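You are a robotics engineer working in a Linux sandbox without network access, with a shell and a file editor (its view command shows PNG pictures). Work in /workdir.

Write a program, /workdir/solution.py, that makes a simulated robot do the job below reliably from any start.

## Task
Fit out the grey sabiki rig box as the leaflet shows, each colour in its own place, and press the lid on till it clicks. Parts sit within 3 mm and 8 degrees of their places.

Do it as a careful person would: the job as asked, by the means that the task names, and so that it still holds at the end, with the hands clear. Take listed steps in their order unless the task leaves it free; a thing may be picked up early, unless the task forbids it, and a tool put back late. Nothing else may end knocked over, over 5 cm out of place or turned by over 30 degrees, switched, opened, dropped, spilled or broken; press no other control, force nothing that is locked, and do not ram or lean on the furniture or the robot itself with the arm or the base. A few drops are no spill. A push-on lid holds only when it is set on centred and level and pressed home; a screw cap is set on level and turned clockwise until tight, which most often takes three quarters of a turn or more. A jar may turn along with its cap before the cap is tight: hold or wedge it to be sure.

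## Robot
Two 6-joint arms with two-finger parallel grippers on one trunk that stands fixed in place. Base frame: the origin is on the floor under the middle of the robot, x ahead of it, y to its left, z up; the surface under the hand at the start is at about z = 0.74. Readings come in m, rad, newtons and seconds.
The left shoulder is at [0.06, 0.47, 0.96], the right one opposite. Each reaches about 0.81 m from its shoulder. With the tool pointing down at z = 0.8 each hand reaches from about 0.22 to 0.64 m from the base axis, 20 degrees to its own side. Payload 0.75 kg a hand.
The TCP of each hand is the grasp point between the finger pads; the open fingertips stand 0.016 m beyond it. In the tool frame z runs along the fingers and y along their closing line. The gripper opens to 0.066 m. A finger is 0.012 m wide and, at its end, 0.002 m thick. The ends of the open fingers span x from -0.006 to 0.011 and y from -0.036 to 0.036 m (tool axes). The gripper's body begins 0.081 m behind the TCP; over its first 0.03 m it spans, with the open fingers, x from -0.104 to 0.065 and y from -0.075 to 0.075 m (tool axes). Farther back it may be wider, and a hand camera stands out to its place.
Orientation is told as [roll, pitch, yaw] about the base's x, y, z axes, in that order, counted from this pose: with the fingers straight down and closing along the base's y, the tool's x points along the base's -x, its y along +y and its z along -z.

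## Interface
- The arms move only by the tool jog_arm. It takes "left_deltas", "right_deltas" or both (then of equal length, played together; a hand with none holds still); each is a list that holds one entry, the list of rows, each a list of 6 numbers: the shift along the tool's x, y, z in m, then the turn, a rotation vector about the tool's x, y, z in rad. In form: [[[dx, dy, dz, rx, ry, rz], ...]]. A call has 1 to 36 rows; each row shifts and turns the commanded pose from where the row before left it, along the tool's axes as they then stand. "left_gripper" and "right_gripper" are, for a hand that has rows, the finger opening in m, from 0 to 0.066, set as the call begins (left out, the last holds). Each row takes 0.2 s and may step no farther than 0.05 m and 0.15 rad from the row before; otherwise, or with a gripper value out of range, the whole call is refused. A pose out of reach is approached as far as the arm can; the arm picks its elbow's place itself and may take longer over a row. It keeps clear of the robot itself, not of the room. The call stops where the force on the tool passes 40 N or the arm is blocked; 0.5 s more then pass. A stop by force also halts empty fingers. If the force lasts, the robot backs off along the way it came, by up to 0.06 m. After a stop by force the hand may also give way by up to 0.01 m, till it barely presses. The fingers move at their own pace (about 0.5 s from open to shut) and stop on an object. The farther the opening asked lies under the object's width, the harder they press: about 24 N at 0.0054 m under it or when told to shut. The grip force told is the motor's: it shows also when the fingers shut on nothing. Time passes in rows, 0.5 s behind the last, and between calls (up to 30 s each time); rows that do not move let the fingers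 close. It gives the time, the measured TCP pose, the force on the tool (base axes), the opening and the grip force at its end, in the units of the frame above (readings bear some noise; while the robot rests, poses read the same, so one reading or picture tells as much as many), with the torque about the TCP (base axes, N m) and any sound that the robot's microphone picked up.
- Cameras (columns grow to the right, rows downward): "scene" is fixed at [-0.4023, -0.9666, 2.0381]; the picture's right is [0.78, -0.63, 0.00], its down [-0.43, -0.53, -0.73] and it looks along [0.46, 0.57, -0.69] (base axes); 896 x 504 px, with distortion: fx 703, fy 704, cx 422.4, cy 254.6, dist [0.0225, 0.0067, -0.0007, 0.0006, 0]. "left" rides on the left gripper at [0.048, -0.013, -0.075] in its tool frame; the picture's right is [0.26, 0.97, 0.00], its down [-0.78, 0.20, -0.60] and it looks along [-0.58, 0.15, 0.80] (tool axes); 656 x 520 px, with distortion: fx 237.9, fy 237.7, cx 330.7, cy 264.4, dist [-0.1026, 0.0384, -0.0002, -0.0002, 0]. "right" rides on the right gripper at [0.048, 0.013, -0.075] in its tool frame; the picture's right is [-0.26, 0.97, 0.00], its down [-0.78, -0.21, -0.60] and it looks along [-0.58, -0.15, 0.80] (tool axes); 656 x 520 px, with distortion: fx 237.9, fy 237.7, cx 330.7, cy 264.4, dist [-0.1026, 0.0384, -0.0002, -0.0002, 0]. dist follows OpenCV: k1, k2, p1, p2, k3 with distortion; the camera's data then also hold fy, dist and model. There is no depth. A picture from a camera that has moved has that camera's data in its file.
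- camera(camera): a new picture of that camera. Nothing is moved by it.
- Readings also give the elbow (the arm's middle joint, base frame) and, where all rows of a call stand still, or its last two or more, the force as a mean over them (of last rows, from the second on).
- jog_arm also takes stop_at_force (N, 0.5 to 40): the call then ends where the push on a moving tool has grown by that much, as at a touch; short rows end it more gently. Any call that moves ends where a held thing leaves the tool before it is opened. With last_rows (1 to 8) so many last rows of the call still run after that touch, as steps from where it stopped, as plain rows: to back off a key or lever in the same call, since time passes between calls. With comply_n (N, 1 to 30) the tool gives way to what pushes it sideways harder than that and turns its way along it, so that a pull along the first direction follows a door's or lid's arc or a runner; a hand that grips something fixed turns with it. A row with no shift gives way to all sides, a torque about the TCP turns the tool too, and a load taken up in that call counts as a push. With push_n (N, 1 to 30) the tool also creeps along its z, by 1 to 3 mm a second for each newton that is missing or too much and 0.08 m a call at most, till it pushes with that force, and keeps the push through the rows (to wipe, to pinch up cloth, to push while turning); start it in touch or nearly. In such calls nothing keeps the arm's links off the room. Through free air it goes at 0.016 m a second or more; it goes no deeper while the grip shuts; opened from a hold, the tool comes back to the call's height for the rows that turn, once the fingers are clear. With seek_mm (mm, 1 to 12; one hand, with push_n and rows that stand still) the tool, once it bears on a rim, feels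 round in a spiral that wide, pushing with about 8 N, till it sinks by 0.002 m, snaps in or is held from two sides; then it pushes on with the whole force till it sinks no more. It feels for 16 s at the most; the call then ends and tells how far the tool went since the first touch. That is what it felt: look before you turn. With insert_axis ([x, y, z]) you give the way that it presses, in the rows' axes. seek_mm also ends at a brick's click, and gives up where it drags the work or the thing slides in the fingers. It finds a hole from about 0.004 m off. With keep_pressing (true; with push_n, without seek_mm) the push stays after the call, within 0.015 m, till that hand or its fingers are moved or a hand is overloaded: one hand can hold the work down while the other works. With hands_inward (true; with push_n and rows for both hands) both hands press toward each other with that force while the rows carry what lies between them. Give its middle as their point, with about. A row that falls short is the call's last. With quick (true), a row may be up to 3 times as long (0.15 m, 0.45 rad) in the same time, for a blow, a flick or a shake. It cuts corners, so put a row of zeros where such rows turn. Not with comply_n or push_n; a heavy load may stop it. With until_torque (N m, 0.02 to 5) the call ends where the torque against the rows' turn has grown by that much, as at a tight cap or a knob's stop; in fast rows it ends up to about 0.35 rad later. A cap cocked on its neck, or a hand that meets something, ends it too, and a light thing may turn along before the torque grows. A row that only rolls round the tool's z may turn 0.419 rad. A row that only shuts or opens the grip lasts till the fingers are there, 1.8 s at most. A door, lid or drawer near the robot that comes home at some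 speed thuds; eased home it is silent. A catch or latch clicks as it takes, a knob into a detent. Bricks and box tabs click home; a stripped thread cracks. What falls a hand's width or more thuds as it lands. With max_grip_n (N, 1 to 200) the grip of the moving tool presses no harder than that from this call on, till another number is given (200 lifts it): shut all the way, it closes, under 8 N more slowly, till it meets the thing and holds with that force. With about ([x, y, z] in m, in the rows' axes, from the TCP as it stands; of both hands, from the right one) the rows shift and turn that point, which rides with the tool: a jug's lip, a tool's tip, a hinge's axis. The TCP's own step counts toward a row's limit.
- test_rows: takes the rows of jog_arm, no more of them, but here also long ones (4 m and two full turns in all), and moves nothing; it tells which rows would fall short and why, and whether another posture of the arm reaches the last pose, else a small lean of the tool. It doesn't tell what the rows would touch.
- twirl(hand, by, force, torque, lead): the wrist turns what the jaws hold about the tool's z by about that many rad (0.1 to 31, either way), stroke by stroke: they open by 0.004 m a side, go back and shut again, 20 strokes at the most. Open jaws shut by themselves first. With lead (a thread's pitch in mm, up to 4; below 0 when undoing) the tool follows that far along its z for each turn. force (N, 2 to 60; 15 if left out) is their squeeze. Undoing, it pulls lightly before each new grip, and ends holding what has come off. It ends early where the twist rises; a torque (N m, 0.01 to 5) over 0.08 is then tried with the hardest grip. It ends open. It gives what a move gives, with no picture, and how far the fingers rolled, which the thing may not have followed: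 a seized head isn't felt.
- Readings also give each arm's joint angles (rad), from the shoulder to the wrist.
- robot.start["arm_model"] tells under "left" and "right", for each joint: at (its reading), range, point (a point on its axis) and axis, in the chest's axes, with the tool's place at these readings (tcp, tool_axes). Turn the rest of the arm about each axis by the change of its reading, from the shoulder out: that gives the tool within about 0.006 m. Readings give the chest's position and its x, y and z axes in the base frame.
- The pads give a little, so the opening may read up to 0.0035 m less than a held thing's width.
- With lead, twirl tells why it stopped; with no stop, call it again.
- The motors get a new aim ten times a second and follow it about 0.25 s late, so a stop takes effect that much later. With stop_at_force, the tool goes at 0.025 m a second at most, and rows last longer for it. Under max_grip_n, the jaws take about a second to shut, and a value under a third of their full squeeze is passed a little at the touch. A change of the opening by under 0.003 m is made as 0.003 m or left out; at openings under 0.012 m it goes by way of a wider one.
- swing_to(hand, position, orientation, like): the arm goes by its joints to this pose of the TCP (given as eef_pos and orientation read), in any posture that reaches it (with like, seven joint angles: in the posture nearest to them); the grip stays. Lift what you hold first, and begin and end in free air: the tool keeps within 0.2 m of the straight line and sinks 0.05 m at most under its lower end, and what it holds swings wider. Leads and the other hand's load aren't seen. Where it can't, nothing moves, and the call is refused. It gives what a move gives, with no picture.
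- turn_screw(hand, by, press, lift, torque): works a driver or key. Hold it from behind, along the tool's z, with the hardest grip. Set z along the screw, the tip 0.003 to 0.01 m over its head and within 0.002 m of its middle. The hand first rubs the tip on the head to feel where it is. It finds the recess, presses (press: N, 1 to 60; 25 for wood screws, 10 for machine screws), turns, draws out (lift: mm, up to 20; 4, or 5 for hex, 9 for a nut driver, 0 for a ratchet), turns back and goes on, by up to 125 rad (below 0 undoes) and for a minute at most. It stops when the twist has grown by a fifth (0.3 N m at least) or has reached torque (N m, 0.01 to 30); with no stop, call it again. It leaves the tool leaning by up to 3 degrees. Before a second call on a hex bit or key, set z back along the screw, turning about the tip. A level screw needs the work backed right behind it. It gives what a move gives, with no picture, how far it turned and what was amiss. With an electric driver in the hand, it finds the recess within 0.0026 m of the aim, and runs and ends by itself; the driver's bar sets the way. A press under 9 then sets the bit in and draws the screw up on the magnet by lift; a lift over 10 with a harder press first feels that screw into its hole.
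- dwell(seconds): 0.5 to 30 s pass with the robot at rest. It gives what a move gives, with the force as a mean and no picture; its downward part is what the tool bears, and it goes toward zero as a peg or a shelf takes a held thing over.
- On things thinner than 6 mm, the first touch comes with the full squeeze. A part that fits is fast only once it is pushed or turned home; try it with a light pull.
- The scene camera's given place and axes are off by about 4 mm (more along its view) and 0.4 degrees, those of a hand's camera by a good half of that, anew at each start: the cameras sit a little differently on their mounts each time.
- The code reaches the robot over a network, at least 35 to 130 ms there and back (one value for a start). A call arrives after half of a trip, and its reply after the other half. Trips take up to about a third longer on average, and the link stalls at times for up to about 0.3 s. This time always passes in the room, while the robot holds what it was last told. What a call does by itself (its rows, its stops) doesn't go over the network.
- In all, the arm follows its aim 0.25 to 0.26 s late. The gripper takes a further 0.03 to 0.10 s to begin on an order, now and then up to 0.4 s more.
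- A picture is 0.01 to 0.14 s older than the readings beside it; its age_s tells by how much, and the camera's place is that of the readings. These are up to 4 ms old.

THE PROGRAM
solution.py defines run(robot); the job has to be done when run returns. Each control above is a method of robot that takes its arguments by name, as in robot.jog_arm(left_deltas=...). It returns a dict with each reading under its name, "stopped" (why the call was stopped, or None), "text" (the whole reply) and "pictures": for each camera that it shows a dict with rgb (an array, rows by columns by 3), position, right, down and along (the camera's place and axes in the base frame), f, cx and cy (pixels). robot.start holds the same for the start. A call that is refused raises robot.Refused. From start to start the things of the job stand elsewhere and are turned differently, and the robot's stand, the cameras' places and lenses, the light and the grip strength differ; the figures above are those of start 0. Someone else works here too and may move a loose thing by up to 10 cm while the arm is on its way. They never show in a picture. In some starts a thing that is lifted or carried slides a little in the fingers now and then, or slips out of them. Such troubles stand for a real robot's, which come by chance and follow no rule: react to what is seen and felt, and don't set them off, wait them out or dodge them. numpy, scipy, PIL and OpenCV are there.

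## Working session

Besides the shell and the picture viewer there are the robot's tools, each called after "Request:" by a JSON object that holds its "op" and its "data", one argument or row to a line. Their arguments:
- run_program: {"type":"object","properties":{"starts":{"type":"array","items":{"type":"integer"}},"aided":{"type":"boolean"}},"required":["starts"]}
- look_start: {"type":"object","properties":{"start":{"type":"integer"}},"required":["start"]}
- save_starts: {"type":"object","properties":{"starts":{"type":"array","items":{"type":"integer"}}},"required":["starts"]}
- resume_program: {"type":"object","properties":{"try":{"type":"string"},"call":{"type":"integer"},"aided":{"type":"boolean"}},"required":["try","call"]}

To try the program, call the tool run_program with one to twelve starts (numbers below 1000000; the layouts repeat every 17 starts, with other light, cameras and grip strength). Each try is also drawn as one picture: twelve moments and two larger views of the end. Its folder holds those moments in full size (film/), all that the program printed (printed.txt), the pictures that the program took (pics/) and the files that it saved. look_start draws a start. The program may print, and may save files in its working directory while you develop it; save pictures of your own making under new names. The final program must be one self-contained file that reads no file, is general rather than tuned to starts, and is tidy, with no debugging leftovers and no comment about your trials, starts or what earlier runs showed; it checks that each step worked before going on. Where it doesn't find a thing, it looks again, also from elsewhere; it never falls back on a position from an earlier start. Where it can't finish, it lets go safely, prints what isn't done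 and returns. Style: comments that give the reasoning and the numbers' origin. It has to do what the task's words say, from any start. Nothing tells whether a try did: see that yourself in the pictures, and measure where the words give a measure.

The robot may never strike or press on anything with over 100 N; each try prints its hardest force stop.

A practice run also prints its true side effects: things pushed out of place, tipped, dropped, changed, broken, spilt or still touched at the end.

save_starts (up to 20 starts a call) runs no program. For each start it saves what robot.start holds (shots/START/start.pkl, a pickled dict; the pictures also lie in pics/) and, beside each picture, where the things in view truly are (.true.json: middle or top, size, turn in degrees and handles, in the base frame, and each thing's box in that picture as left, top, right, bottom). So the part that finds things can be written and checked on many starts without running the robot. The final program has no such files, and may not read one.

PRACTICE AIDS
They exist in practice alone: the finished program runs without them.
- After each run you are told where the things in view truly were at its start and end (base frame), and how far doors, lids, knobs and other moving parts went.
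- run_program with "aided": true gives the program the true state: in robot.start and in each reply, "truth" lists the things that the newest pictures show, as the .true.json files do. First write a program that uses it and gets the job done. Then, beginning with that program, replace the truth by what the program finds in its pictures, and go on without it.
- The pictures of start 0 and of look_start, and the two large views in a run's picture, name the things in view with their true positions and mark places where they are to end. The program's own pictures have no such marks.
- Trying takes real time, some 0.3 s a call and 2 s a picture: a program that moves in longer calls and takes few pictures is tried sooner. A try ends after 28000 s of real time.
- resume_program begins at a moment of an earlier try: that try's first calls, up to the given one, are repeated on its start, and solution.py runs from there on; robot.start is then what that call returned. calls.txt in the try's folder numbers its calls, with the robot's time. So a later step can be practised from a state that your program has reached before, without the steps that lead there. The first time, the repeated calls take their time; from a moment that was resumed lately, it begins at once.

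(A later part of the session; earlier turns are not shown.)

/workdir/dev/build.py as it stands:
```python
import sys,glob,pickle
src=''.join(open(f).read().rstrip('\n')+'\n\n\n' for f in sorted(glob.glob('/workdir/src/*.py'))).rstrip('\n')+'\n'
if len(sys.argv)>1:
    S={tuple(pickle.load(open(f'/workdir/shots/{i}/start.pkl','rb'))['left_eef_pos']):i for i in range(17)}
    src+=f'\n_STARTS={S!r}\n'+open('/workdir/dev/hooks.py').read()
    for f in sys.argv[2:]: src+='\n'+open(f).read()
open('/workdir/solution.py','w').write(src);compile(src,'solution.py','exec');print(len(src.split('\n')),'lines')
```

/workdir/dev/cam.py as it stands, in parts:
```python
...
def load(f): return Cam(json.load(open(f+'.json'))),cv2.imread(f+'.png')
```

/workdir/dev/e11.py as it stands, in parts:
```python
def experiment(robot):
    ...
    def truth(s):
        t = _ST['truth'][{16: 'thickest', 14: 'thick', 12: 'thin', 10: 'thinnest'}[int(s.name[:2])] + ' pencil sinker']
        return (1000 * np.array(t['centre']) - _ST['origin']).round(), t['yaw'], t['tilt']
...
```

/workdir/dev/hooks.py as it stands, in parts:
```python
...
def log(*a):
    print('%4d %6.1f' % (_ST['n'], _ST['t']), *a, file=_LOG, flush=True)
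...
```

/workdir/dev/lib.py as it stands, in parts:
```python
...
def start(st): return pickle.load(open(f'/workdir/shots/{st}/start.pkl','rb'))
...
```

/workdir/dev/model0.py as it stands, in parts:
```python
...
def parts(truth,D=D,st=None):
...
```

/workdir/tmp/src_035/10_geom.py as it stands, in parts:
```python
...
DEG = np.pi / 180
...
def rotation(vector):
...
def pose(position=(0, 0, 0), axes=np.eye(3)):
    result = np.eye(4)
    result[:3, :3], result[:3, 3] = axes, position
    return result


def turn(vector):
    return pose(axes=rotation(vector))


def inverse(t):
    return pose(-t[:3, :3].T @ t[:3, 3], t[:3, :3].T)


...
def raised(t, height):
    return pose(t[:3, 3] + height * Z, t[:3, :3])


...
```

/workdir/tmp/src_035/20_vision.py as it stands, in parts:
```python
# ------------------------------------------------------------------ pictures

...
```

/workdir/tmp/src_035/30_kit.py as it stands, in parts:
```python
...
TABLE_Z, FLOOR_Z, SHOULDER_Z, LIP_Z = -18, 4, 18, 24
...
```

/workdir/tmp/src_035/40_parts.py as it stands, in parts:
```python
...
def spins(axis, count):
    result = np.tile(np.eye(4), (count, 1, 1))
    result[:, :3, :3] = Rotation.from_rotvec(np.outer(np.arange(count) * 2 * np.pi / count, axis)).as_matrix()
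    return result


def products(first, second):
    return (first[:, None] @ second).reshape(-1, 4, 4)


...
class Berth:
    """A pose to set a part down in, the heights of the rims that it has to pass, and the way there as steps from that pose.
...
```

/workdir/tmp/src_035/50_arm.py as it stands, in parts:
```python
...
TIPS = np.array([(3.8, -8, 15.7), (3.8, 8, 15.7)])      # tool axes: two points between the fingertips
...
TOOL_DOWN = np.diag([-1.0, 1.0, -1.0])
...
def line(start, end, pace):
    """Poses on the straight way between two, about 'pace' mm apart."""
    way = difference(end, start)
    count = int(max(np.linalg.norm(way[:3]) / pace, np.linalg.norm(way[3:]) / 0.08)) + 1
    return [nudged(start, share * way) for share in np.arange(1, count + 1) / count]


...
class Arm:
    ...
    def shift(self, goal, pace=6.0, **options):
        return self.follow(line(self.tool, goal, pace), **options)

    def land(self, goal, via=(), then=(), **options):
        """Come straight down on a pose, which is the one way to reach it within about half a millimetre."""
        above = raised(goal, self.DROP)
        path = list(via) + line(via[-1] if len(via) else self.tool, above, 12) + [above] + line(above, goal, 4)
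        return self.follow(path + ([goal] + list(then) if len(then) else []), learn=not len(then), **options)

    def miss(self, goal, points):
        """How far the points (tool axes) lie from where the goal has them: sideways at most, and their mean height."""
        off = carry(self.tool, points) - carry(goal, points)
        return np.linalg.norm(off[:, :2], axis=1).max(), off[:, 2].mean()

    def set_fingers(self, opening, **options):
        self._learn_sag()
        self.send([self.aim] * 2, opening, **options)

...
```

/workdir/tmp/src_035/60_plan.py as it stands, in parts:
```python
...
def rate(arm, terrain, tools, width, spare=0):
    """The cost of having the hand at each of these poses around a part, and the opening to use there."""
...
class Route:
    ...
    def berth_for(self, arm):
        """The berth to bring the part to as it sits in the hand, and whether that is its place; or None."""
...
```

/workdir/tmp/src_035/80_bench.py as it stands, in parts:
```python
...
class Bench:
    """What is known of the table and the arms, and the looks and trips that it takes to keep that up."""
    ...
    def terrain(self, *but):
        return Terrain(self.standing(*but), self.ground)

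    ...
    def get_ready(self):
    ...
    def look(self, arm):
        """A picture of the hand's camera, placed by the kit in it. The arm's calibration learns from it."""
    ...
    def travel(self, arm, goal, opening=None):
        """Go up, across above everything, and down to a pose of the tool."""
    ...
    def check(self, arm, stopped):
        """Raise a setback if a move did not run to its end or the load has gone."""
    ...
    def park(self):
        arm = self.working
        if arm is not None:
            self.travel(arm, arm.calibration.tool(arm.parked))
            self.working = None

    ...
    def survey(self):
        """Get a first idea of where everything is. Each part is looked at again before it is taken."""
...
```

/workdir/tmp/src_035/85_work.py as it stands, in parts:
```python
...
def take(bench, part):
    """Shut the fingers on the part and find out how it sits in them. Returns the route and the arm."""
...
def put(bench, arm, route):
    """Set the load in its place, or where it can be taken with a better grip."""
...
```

```bash
cd /workdir; sed -n '/^def finger_shape/,/^FINGERS/p' src/50_arm.py; sed -n '/    def read(self, reply)/,$p' src/50_arm.py; sed -n 1,40p src/40_parts.py; cat dev/ed.py
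```

```text
def finger_shape(side):
    """A finger in tool axes with its tip on y = 0, from its outline in the hand's camera.

    Only its outer part is plain enough to be matched; the rest just hides what lies behind it.
    """
    def ring(z, x0, x1, y0, y1):
        return [(x0, side * y0, z), (x1, side * y0, z), (x1, side * y1, z), (x0, side * y1, z)]

    waist = ring(-18, -13.3, 15.6, 3.2, 15.6)
    return Shape([Solid([ring(15.7, -1.2, 8.8, 0, 1.1), waist], (0, 0, 0)),
                  Solid([waist, ring(-52, -26, 23, 6.5, 31)], (0, 0, 0), drawn=False),
                  Solid([ring(-38, -20, 19, 5.5, 26), ring(-50, -26, 28, 6, 33), ring(-85, -26, 28, 6, 33)],
                        (0, 0, 0), drawn=False)])


FINGERS = {side: finger_shape(side) for side in (-1, 1)}
    def read(self, reply):
        self.reply = reply
        self.q = np.array(reply[self.side + "_joint angles"])[JOINTS]
        self.gap = 1000 * reply[self.side + "_finger_gap"]
        self.force = np.array(reply.get(self.side + "_mean force", reply[self.side + "_force"]))
        sounds = [line for line in reply.get("text", "").splitlines() if line.startswith("heard")]
        self.clicked |= any("snap" in sound or "click" in sound for sound in sounds)

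    @property
    def tool(self):
        return self.calibration.tool(self.q)

    def fingers(self, tool):
        return [Body(shape, tool @ pose(side * self.gap / 2 * Y)) for side, shape in FINGERS.items()]

    def carried(self, tool):
        """The fingers and what they hold."""
        return self.fingers(tool) + ([Body(self.load.part.shape, tool @ self.load.pose)] if self.load else [])

    def load_points(self):
        return carry(self.load.pose, self.load.part.shape.points[::4]) if self.load else np.zeros((0, 3))

    def swing(self, q):
        """Go to a posture by an absolute command, after which the commanded pose is known for sure."""
        aim = self.links.forward(q)
        angles = Rotation.from_matrix(aim[:3, :3] @ TOOL_DOWN).as_euler("xyz")
        self.read(self.robot.swing_to(hand=self.side, position=(aim[:3, 3] / 1000).tolist(),
                                      orientation=angles.tolist(), like=np.insert(q, 2, 0).tolist()))
        self.aim, self.aim_known, self.lesson, self.way = aim, True, None, np.zeros(6)

    def lose_aim(self):
        """After a stop or a push the robot goes on from about where the tool is."""
        self.aim, self.aim_known, self.lesson, self.way = self.links.forward(self.q), False, None, np.zeros(6)

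    def send(self, aims, opening=None, **options):
        """Command these poses one after the other. Returns why the arm stopped short, or None."""
        rows = []
        for aim in aims:
            way = difference(aim, self.aim)
            for left in range(int(max(np.linalg.norm(way[:3]) / 49, np.linalg.norm(way[3:]) / 0.147)) + 1, 0, -1):
                shift, twist = difference(aim, self.aim).reshape(2, 3) @ self.aim[:3, :3] / left
                rows.append(np.r_[shift / 1000, twist].round(4))        # the robot takes four decimals
                self.aim = self.aim @ pose(1000 * rows[-1][:3], rotation(rows[-1][3:]))
        if opening is not None:
            options[self.side + "_gripper"] = float(np.clip(opening, 0, WIDE_OPEN)) / 1000
        for first in range(0, len(rows), 36):
            self.read(self.robot.jog_arm(**{self.side + "_deltas": [np.array(rows[first:first + 36]).tolist()]}, **options))
            stopped = self.reply["stopped"] or "out of reach" in self.reply["text"] and "the pose is out of reach"
            if stopped:
                self.lose_aim()
                return stopped
        return None

    def _band(self, q):
        """The joints' sag and play in a posture."""
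        more = self.BY_REACH * self.links.reach(q)
        return self.sag + more, self.PLAY + more

    def _learn_sag(self):
        """Learn from the last landing. This waits till the next move, as a picture may tell the joints more finely."""
        if self.lesson is not None:
            sag, play = self._band(self.q)
            lag = self.q - self.links.joints(self.aim) - sag
            news = np.where(self.lesson != 0, lag + self.lesson * play, lag - lag.clip(-play, play))
            if np.abs(news).max() < 0.025:      # more than that comes from touching something
                self.sag = (self.sag + 0.4 * news).clip(self.SAG - 0.02, self.SAG + 0.02)
            self.lesson = None

    def follow(self, tools, learn=False, sinking=False, **options):
        """Go through these tool poses, one a row. Returns why the arm stopped short, or None.

        Turning the shoulder back jerks the hand up by some 5 mm. So in sinking, the other joints stand in for it.
        """
        self._learn_sag()
        now = turned_at = self.q
        # A rolling joint is best commanded to the middle of its play, where the scatter does not move it.
        command = np.where(self.ROLLING, now - self.sag, self.links.joints(self.aim))
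        aims, way = [], np.where(self.ROLLING, 0, self.way)
        for goal in self.calibration.joints(np.array(tools)):
            if sinking and way[1] >= 0 and goal[1] < now[1]:
                goal = goal + (now[1] - goal[1]) * self.links.stand_in(now)
            sag, play = self._band(goal)
            onward = (goal - now) * way > 0
            moving = onward | (np.abs(goal - now) > 0.3 * play)     # turning round for less would only add error
            turned_at = np.where(moving & ~onward, now, turned_at)
            way, now = np.where(moving, np.sign(goal - now), way), np.where(moving, goal, now)
            command = np.where(moving, goal - sag + play * way, command)
            aims.append(self.links.forward(command))
        self.way = way
        stopped = self.send(aims + aims[-1:], **options)
        if learn and not stopped:
            self.lesson = way * (np.abs(now - turned_at) > 2e-3)
        return stopped

    def shift(self, goal, pace=6.0, **options):
        return self.follow(line(self.tool, goal, pace), **options)

    def land(self, goal, via=(), then=(), **options):
        """Come straight down on a pose, which is the one way to reach it within about half a millimetre."""
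        above = raised(goal, self.DROP)
        path = list(via) + line(via[-1] if len(via) else self.tool, above, 12) + [above] + line(above, goal, 4)
        return self.follow(path + ([goal] + list(then) if len(then) else []), learn=not len(then), **options)

    def miss(self, goal, points):
        """How far the points (tool axes) lie from where the goal has them: sideways at most, and their mean height."""
        off = carry(self.tool, points) - carry(goal, points)
        return np.linalg.norm(off[:, :2], axis=1).max(), off[:, 2].mean()

    def set_fingers(self, opening, **options):
        self._learn_sag()
        self.send([self.aim] * 2, opening, **options)

    def bear_down(self, force):
        """Bring the force on the tool toward this many N, straight up.

        A command that just lies deeper would also push sideways, since the arm is stiffest along its length.
        So each joint is led by the torque that is still missing there.
        """
        tip = self.links.forward(self.q) @ pose(TIPS.mean(0))
        levers = [(self.links.forward(self.q + 1e-4 * e) @ pose(TIPS.mean(0)) - tip)[:3, 3] / 0.1 for e in np.eye(6)]
        lead = np.array(levers) @ (self.force - force * Z) / self.STIFFNESS
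        command = self.links.joints(self.aim)
        return self.send([self.links.forward(command + share * lead) for share in (0.5, 1, 1, 1)])
# ------------------------------------------------------------------ the parts
# A part's own axes have their origin in its middle and lie along the kit's once it is in place.

PAD = np.array([3.8, 0, 11])        # tool axes: the middle of a fingertip's last 10 mm
FULL_GRIP = 200


def spins(axis, count):
    result = np.tile(np.eye(4), (count, 1, 1))
    result[:, :3, :3] = Rotation.from_rotvec(np.outer(np.arange(count) * 2 * np.pi / count, axis)).as_matrix()
    return result


def products(first, second):
    return (first[:, None] @ second).reshape(-1, 4, 4)


def step(x=0, y=0, z=0, about_x=0, about_y=0):
    return np.array([x, y, z, about_x * DEG, about_y * DEG, 0])


# How firmly a part's footing fixes it: standard deviations of its lean (degrees) and its height (mm).
LEVEL, SLOTTED, PERCHED = (0.3, 0.1), (2, 0.15), (4, 1.5)


class Berth:
    """A pose to set a part down in, the heights of the rims that it has to pass, and the way there as steps from that pose.

    The first step is in free air; on the later ones the part may touch walls.
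    While it passes the rims, the wrist wags it by so many degrees.
    """

    def __init__(self, where, rims=(), way=None, wag=0):
        self.pose, self.rims, self.wag = where, rims, wag
        self.depth = max(rims, default=0)
        self.way = way or [step(z=z) for z in (self.depth + 2.5, self.depth - 4.5) if z > 1.5] + [step(z=-0.5)]

    def at(self, where):
        return Berth(where, self.rims, self.way, self.wag)

def sub(path, old, new, count=1):
    s=open(path).read(); assert old in s, (path, old); open(path,'w').write(s.replace(old,new,count))
def between(path, a, b, new):
    s=open(path).read(); i=s.index(a); j=s.index(b,i) if b else len(s); open(path,'w').write(s[:i]+new+s[j:])
G,V,K,P,A,L,F,B,W=['/workdir/src/'+n+'.py' for n in('10_geom','20_vision','30_kit','40_parts','50_arm','60_plan','70_find','80_bench','85_work')];H='/workdir/dev/hooks.py'
```

```bash
cd /workdir && cat > dev/e13.py <<'E'
def experiment(robot):
    b = Bench(robot); b.get_ready(); b.survey()
    rng = np.random.default_rng(int(robot.start['pictures']['scene']['rgb'].sum()) + 1)
    def truth(s):
        t = _ST['truth'][{16: 'thickest', 14: 'thick', 12: 'thin', 10: 'thinnest'}[int(s.name[:2])] + ' pencil sinker']
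        return (1000 * np.array(t['centre']) - _ST['origin']).round(), t['yaw'], t['tilt']
    def lay(s, where):
        s.host, s.berth, s.relays = None, Berth(where), []
        for _ in range(4):
            route, arm = take(b, s)
            berth, final = route.berth_for(arm)
            if final:
                b.travel(arm, berth.pose @ inverse(arm.load.pose)); arm.set_fingers(arm.gap + 10); arm.load = None
                b.check(arm, arm.shift(raised(arm.tool, 30))); s.pose = None; b.look(arm)
                return True
            put(b, arm, route)
    for s, slot in zip(b.parts[1:5], (0, 30, 60, 90)):
        r = s.half[0]
        try:
            if not lay(s, pose((rng.uniform(11, 24), slot, 29), rotation(rng.choice([-1, 1]) * np.pi / 2 * Y))): continue
            for k, deep in ((1.6, 2), (1.8, 4), (1.45, 1), (1.7, 7)):
                at, yaw, tilt = truth(s)
                log('CASE', s.name, at, yaw, tilt)
                if at[2] > 18 or abs(at[1] - slot) > 5: break
                tips = np.array([at[0] + rng.uniform(-4, 4), slot, FLOOR_Z + 1.6 * r])
                tools = products(np.array([turn(lean * DEG * Y) for lean in range(-30, 31, 5)]), spins(Z, 2)) @ pose(axes=TOOL_DOWN)
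                tools[:, :3, 3] = tips - tools[:, :3, :3] @ TIPS.mean(0)
                arm = b.working
                tool = tools[rate(arm, b.terrain(), pose(20 * Z) @ tools, 0)[0].argmin()]
                b.travel(arm, raised(tool, 14), k * r); b.look(arm)
                arm.land(raised(tool, 9), then=line(raised(tool, 9), raised(tool, -deep), 2))
                side, high = arm.miss(tool, TIPS); F = arm.force.round(1); g0 = arm.gap
                arm.set_fingers(0, max_grip_n=200); g1 = arm.gap
                st = arm.shift(raised(tool, 20), pace=2.5); b.look(arm); g2 = arm.gap
                log('RESULT', s.name, 'k', k, 'deep', deep, 'lean %.0f' % (np.arccos(-tool[2, 2]) / DEG), 'high %.1f side %.1f' % (high, side), F, 'gaps %.1f %.1f %.1f' % (g0, g1, g2), st, *truth(s))
                if g2 > 2:
                    arm.shift(raised(tool, 12)); arm.set_fingers(2 * r + 6); arm.shift(raised(tool, 30)); b.look(arm)
        except Setback as e:
            log('SETBACK', e)
            for arm in b.arms: arm.load = None
    b.park()
E
python3 dev/build.py dev dev/e13.py
```

```text
2589 lines
```

Request:
{"op": "run_program", "data": {
  "starts": [1,2,15],
  "aided": true
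}}

```text
start 1: the program ran to its end; ended at 382 s after 166 calls; force stops 0; side effects: none; picture: runs/037_start1/film.png
truly, at the start (base frame, m): sinker rack middle [0.34, 0.135, 0.773], turned -90.0 degrees; thinnest pencil sinker middle [0.325, 0.29, 0.783], turned -90.0 degrees; thin pencil sinker middle [0.325, 0.37, 0.783], turned -90.0 degrees; thick pencil sinker middle [0.325, 0.25, 0.783], turned -90.0 degrees; thickest pencil sinker middle [0.325, 0.33, 0.783], turned -90.0 degrees; long divider middle [0.56, -0.19, 0.774], turned -90.0 degrees; short divider middle [0.34, 0.04, 0.775], turned -90.0 degrees; short divider middle [0.34, -0.005, 0.775], turned -90.0 degrees; green bead tube middle [0.318, -0.162, 0.781], turned -38.0 degrees; pink bead tube middle [0.372, -0.164, 0.781], turned -87.0 degrees; snap carton middle [0.567, -0.044, 0.782], turned -113.0 degrees; red rig winder middle [0.465, 0.279, 0.784], turned 0.0 degrees; orange rig winder middle [0.465, 0.381, 0.784], turned 0.0 degrees; yellow rig winder middle [0.465, 0.211, 0.784], turned 0.0 degrees; green rig winder middle [0.465, 0.347, 0.784], turned 0.0 degrees; teal rig winder middle [0.465, 0.415, 0.784], turned 0.0 degrees
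truly, at the end (base frame, m): sinker rack middle [0.34, 0.135, 0.773], turned -90.0 degrees; thinnest pencil sinker middle [0.497, 0.149, 0.767], turned 90.0 degrees; thin pencil sinker middle [0.497, 0.119, 0.768], turned -90.0 degrees; thick pencil sinker middle [0.393, 0.395, 0.765], turned 165.0 degrees; thickest pencil sinker middle [0.5, 0.06, 0.776], turned 90.0 degrees; long divider middle [0.56, -0.19, 0.774], turned -90.0 degrees; short divider middle [0.34, 0.04, 0.775], turned -90.0 degrees; short divider middle [0.34, -0.005, 0.775], turned -90.0 degrees; green bead tube middle [0.318, -0.162, 0.781], turned -38.0 degrees; pink bead tube middle [0.372, -0.164, 0.781], turned -87.0 degrees; snap carton middle [0.567, -0.044, 0.782], turned -113.0 degrees; red rig winder middle [0.465, 0.279, 0.785], turned 0.0 degrees; orange rig winder middle [0.465, 0.381, 0.785], turned 0.0 degrees; yellow rig winder middle [0.465, 0.211, 0.785], turned 0.0 degrees; green rig winder middle [0.465, 0.347, 0.785], turned 0.0 degrees; teal rig winder middle [0.465, 0.415, 0.785], turned 0.0 degrees

start 2: the program ran to its end; ended at 405 s after 187 calls; force stops 0; side effects: none; picture: runs/037_start2/film.png
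truly, at the start (base frame, m): sinker rack middle [0.328, 0.04, 0.773], turned -24.0 degrees; thinnest pencil sinker middle [0.325, 0.24, 0.783], turned -90.0 degrees; thin pencil sinker middle [0.325, 0.32, 0.783], turned -90.0 degrees; thick pencil sinker middle [0.325, 0.2, 0.783], turned -90.0 degrees; thickest pencil sinker middle [0.325, 0.28, 0.783], turned -90.0 degrees; long divider middle [0.56, -0.24, 0.774], turned -90.0 degrees; short divider middle [0.34, -0.01, 0.775], turned -90.0 degrees; short divider middle [0.34, -0.055, 0.775], turned -90.0 degrees; green bead tube middle [0.32, -0.171, 0.781], turned 0.0 degrees; pink bead tube middle [0.573, 0.06, 0.781], turned 85.0 degrees; snap carton middle [0.368, -0.157, 0.782], turned 12.0 degrees; red rig winder middle [0.465, 0.229, 0.784], turned 0.0 degrees; orange rig winder middle [0.465, 0.331, 0.784], turned 0.0 degrees; yellow rig winder middle [0.465, 0.161, 0.784], turned 0.0 degrees; green rig winder middle [0.465, 0.297, 0.784], turned 0.0 degrees; teal rig winder middle [0.465, 0.365, 0.784], turned 0.0 degrees
truly, at the end (base frame, m): sinker rack middle [0.329, 0.04, 0.773], turned -24.0 degrees; thinnest pencil sinker middle [0.497, 0.098, 0.767], turned 90.0 degrees; thin pencil sinker middle [0.501, 0.068, 0.768], turned 90.0 degrees; thick pencil sinker middle [0.493, 0.039, 0.769], turned 92.0 degrees; thickest pencil sinker middle [0.497, 0.009, 0.77], turned 90.0 degrees; long divider middle [0.56, -0.241, 0.774], turned -90.0 degrees; short divider middle [0.341, -0.01, 0.775], turned -90.0 degrees; short divider middle [0.341, -0.055, 0.775], turned -90.0 degrees; green bead tube middle [0.321, -0.171, 0.781], turned 0.0 degrees; pink bead tube middle [0.574, 0.059, 0.781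], turned 85.0 degrees; snap carton middle [0.369, -0.157, 0.782], turned 12.0 degrees; red rig winder middle [0.466, 0.229, 0.785], turned 0.0 degrees; orange rig winder middle [0.466, 0.331, 0.785], turned 0.0 degrees; yellow rig winder middle [0.466, 0.161, 0.785], turned 0.0 degrees; green rig winder middle [0.466, 0.297, 0.785], turned 0.0 degrees; teal rig winder middle [0.466, 0.365, 0.785], turned 0.0 degrees

start 15: the program ran to its end; ended at 504 s after 218 calls; force stops 0; side effects: none; picture: runs/037_start15/film.png
truly, at the start (base frame, m): sinker rack middle [0.39, 0.135, 0.773], turned -90.0 degrees; thinnest pencil sinker middle [0.375, 0.29, 0.783], turned -90.0 degrees; thin pencil sinker middle [0.375, 0.37, 0.783], turned -90.0 degrees; thick pencil sinker middle [0.375, 0.25, 0.783], turned -90.0 degrees; thickest pencil sinker middle [0.375, 0.33, 0.783], turned -90.0 degrees; long divider middle [0.61, -0.19, 0.774], turned -90.0 degrees; short divider middle [0.39, 0.04, 0.775], turned -90.0 degrees; short divider middle [0.39, -0.005, 0.775], turned -90.0 degrees; green bead tube middle [0.419, -0.093, 0.781], turned -19.0 degrees; pink bead tube middle [0.447, 0.073, 0.781], turned 91.0 degrees; snap carton middle [0.418, -0.145, 0.782], turned -167.0 degrees; red rig winder middle [0.515, 0.279, 0.784], turned 0.0 degrees; orange rig winder middle [0.515, 0.381, 0.784], turned 0.0 degrees; yellow rig winder middle [0.515, 0.211, 0.784], turned 0.0 degrees; green rig winder middle [0.515, 0.347, 0.784], turned 0.0 degrees; teal rig winder middle [0.515, 0.415, 0.784], turned 0.0 degrees
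truly, at the end (base frame, m): sinker rack middle [0.391, 0.135, 0.773], turned -90.0 degrees; thinnest pencil sinker middle [0.546, 0.149, 0.767], turned 90.0 degrees; thin pencil sinker middle [0.551, 0.119, 0.768], turned -89.0 degrees; thick pencil sinker middle [0.545, 0.09, 0.769], turned 90.0 degrees; thickest pencil sinker middle [0.543, 0.061, 0.77], turned 90.0 degrees; long divider middle [0.61, -0.19, 0.774], turned -90.0 degrees; short divider middle [0.391, 0.04, 0.775], turned -90.0 degrees; short divider middle [0.391, -0.005, 0.775], turned -90.0 degrees; green bead tube middle [0.419, -0.093, 0.781], turned -19.0 degrees; pink bead tube middle [0.448, 0.073, 0.781], turned 91.0 degrees; snap carton middle [0.418, -0.145, 0.782], turned -167.0 degrees; red rig winder middle [0.515, 0.279, 0.785], turned 0.0 degrees; orange rig winder middle [0.515, 0.381, 0.785], turned 0.0 degrees; yellow rig winder middle [0.515, 0.211, 0.785], turned 0.0 degrees; green rig winder middle [0.515, 0.347, 0.785], turned 0.0 degrees; teal rig winder middle [0.515, 0.415, 0.785], turned 0.0 degrees
```

```bash
cd /workdir; python3 dev/build.py >/dev/null; for s in 1 2 15; do echo == $s; grep -E "RESULT|SETBACK|Trace|Error" runs/037_start$s/log.txt | cut -c20-170; done
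```

```text
== 1
 it slipped out of the fingers
12 mm sinker k 1.6 deep 2 lean 0 high 3.2 side 1.4 [-0.4 -0.8  4.6] gaps 10.2 9.1 0.0 stopped in row 4 (left hand): the held thing left the tool; the c
12 mm sinker k 1.8 deep 4 lean 0 high 5.8 side 1.4 [-10.8   6.5  16. ] gaps 12.2 0.0 0.0 None [17. 58. 10.] -92.0 90
12 mm sinker k 1.45 deep 1 lean 0 high 0.8 side 0.6 [ 1.5 -0.8  6. ] gaps 9.8 0.0 0.0 None [17. 62. 10.] -89.0 90
12 mm sinker k 1.7 deep 7 lean 0 high 1.2 side 2.0 [-2.5  2.  16.9] gaps 9.3 0.0 0.0 None [17. 59. 10.] -90.0 90
10 mm sinker k 1.6 deep 2 lean 0 high 1.8 side 1.2 [-3.2  1.4  7.5] gaps 7.5 0.0 0.0 None [17. 91.  9.] 90.0 90
10 mm sinker k 1.8 deep 4 lean 0 high 1.1 side 1.1 [-2.6  3.   8.9] gaps 9.3 0.0 0.0 None [17. 89.  9.] 90.0 90
10 mm sinker k 1.45 deep 1 lean 0 high 1.2 side 1.2 [1.6 0.6 2.9] gaps 7.8 0.0 0.0 None [16. 90.  9.] 90.0 90
10 mm sinker k 1.7 deep 7 lean 0 high -0.9 side 0.6 [-3.9  4.6 11.5] gaps 7.5 0.0 0.0 None [17. 89.  9.] 90.0 90
== 2
16 mm sinker k 1.6 deep 2 lean 20 high 3.1 side 1.2 [-2.2  1.   6.7] gaps 11.8 0.0 0.0 None [15. -1. 12.] 98.0 88
16 mm sinker k 1.8 deep 4 lean 20 high 5.0 side 2.1 [-6.4  6.3 12. ] gaps 13.4 0.0 0.0 None [17. -1. 12.] 90.0 90
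16 mm sinker k 1.45 deep 1 lean 25 high 3.8 side 2.3 [-1.9  0.6  5.3] gaps 11.5 0.0 0.0 None [17. -1. 12.] 90.0 90
16 mm sinker k 1.7 deep 7 lean 25 high 4.7 side 3.4 [-3.8  3.3 11.4] gaps 13.4 0.0 0.0 None [16.  0. 12.] 90.0 90
14 mm sinker k 1.6 deep 2 lean 15 high 0.9 side 1.8 [-0.2  0.7  7.6] gaps 10.9 0.0 0.0 None [11. 30. 11.] 91.0 90
14 mm sinker k 1.8 deep 4 lean 15 high 5.4 side 3.2 [-1.6  2.2 11.2] gaps 12.5 0.0 0.0 None [11. 31. 11.] 88.0 90
14 mm sinker k 1.45 deep 1 lean 10 high 1.6 side 0.5 [-1.3  2.2  2.8] gaps 9.9 0.0 0.0 None [12. 30. 11.] 90.0 90
14 mm sinker k 1.7 deep 7 lean 15 high 1.0 side 2.4 [-5.4  4.8 11.2] gaps 10.9 0.0 0.0 None [12. 30. 11.] 92.0 90
12 mm sinker k 1.6 deep 2 lean 10 high -0.1 side 0.4 [ 0.6 -0.2  3.6] gaps 9.3 0.0 0.0 None [18. 60. 10.] -90.0 90
12 mm sinker k 1.8 deep 4 lean 10 high 1.3 side 0.6 [-3.5  4.2  9.2] gaps 10.2 0.0 0.0 None [18. 58. 10.] 90.0 90
12 mm sinker k 1.45 deep 1 lean 10 high 0.2 side 0.7 [-1.   2.   4.3] gaps 8.3 0.0 0.0 None [19. 58. 10.] 89.0 90
12 mm sinker k 1.7 deep 7 lean 10 high 0.9 side 1.0 [-10.1   9.6  14.1] gaps 9.0 0.0 0.0 None [21. 58. 10.] 90.0 90
10 mm sinker k 1.6 deep 2 lean 5 high 1.8 side 0.2 [-2.9  2.   6.5] gaps 8.0 0.0 0.0 None [16. 90. 11.] -133.0 101
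10 mm sinker k 1.8 deep 4 lean 5 high 0.1 side 0.3 [-1.1  1.4  8.2] gaps 8.0 0.0 0.0 None [17. 88.  9.] 86.0 90
10 mm sinker k 1.45 deep 1 lean 5 high 2.0 side 1.2 [-0.6  1.2  6.9] gaps 7.7 0.0 0.0 None [17. 89.  9.] 87.0 90
10 mm sinker k 1.7 deep 7 lean 0 high -0.8 side 1.2 [-4.5  5.3  8. ] gaps 7.7 0.0 0.0 None [17. 88.  9.] 90.0 90
== 15
16 mm sinker k 1.6 deep 2 lean 20 high 5.8 side 1.7 [-4.9  3.9 12.2] gaps 14.5 13.9 13.9 None [11.  0. 32.] 90.0 90
16 mm sinker k 1.8 deep 4 lean 20 high 4.7 side 2.5 [-7.1  5.2 12.8] gaps 14.4 0.0 0.0 None [12.  1. 12.] 90.0 90
16 mm sinker k 1.45 deep 1 lean 20 high 5.1 side 1.4 [-5.8  6.4 10.2] gaps 12.6 0.4 0.2 None [13.  0. 12.] 90.0 90
16 mm sinker k 1.7 deep 7 lean 20 high 4.6 side 3.5 [-8.6  7.3 16.2] gaps 12.4 0.0 0.0 None [13.  0. 12.] 90.0 90
14 mm sinker k 1.6 deep 2 lean 15 high 1.2 side 1.5 [-1.2  2.1  7.5] gaps 10.7 0.0 0.0 None [12. 30. 11.] 90.0 90
14 mm sinker k 1.8 deep 4 lean 15 high 3.3 side 2.2 [-3.6  3.  10. ] gaps 11.6 0.0 0.0 None [12. 30. 11.] 90.0 90
14 mm sinker k 1.45 deep 1 lean 15 high 0.9 side 0.5 [-4.4  4.2  7.2] gaps 10.4 0.0 0.0 None [14. 30. 11.] 90.0 90
14 mm sinker k 1.7 deep 7 lean 15 high 1.9 side 1.8 [-6.9  4.5 11.6] gaps 10.9 0.0 0.0 None [15. 29. 11.] 91.0 90
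12 mm sinker k 1.6 deep 2 lean 10 high 0.8 side 0.3 [-7.6  5.2  7.9] gaps 9.2 0.0 0.0 None [22. 61. 10.] -91.0 90
12 mm sinker k 1.8 deep 4 lean 10 high 2.3 side 1.9 [-3.2  2.7 11. ] gaps 10.2 0.0 0.0 None [21. 61. 10.] -90.0 90
12 mm sinker k 1.45 deep 1 lean 10 high 0.6 side 0.9 [ 0.2 -0.3  2.7] gaps 9.2 0.0 0.0 None [21. 60. 10.] -86.0 90
12 mm sinker k 1.7 deep 7 lean 10 high 0.2 side 0.1 [-3.1  2.7 12.3] gaps 9.3 0.0 0.0 None [21. 60. 10.] -89.0 90
10 mm sinker k 1.6 deep 2 lean 5 high -0.4 side 0.9 [-3.1  2.   4.3] gaps 7.3 0.0 0.0 None [16. 90.  9.] 90.0 90
10 mm sinker k 1.8 deep 4 lean 5 high 1.0 side 1.4 [-2.5  2.2 12.2] gaps 9.2 0.0 0.0 None [16. 90.  9.] 90.0 90
10 mm sinker k 1.45 deep 1 lean 5 high -0.3 side 0.8 [ 2.5 -1.4  5.7] gaps 7.8 0.0 0.0 None [16. 91.  9.] 90.0 90
10 mm sinker k 1.7 deep 7 lean 5 high -0.0 side 2.2 [-3.5  3.5  9.8] gaps 7.7 0.0 0.0 None [16. 89.  9.] 90.0 90
```

```bash
cd /workdir && cat runs/031_start224/printed.txt | head -5; ls runs/031_start224/pics | grep png | sed -n 24,40p | tr '\n' ' '; grep -E "look|examine" runs/036_start14/log.txt | sed -n '20,34p' | cut -c1-60; python3 dev/show.py 036 14 57,59,61 2 180,60,480,330 plain
```

```text
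16 mm sinker: it slipped out of the fingers
16 mm sinker: it is nowhere to be seen
16 mm sinker: it is nowhere to be seen
16 mm sinker: it is nowhere to be seen
12 mm sinker: it slipped out of the fingers
071_right.png 074_right.png 076_right.png 079_right.png 081_right.png 084_right.png 086_right.png 088_right.png 091_right.png 095_left.png 097_left.png 101_right.png 104_left.png 107_left.png 109_left.png 111_left.png 115_right.png   57  139.7    look l score 0.68  news (-0.1 -0.3 -0.3 | 0.0
  59  142.9    look l score 0.64  news (-0.1 -0.6 0.4 | -0.0
  61  146.1    look l score 0.65  news (-0.3 0.1 -1.0 | 0.1 
  61  146.1    examine 16 mm sinker 0.60/1.18 [ 5.9 30.9 21.
  63  160.3    look l score 0.69  news (0.3 -0.6 0.4 | 0.1 -
  70  176.6    look l score 0.64  news (0.9 0.2 0.5 | -0.1 -
  72  179.8    look l score 0.60  news (-0.4 0.1 -0.2 | 0.0 
  74  183.5    look l score 0.67  news (-0.1 -0.1 -0.2 | 0.1
  76  188.8    look l score 0.60  news (-0.1 0.2 -0.1 | -0.0
  78  192.1    look l score 0.64  news (0.2 0.6 -0.7 | 0.1 0
  81  202.2    look r score 0.68  news (0.5 -1.0 -0.5 | 0.2 
  81  202.2    examine 16 mm sinker 0.11/0.14 [-66.5 -42.8  
  81  202.2    examine 16 mm sinker 0.54/0.67 [ 5.7 31.6 20.
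  84  215.0    look l score 0.68  news (-0.1 0.1 -0.1 | 0.0 
  86  218.2    look l score 0.63  news (0.2 -0.2 0.6 | -0.0 
```

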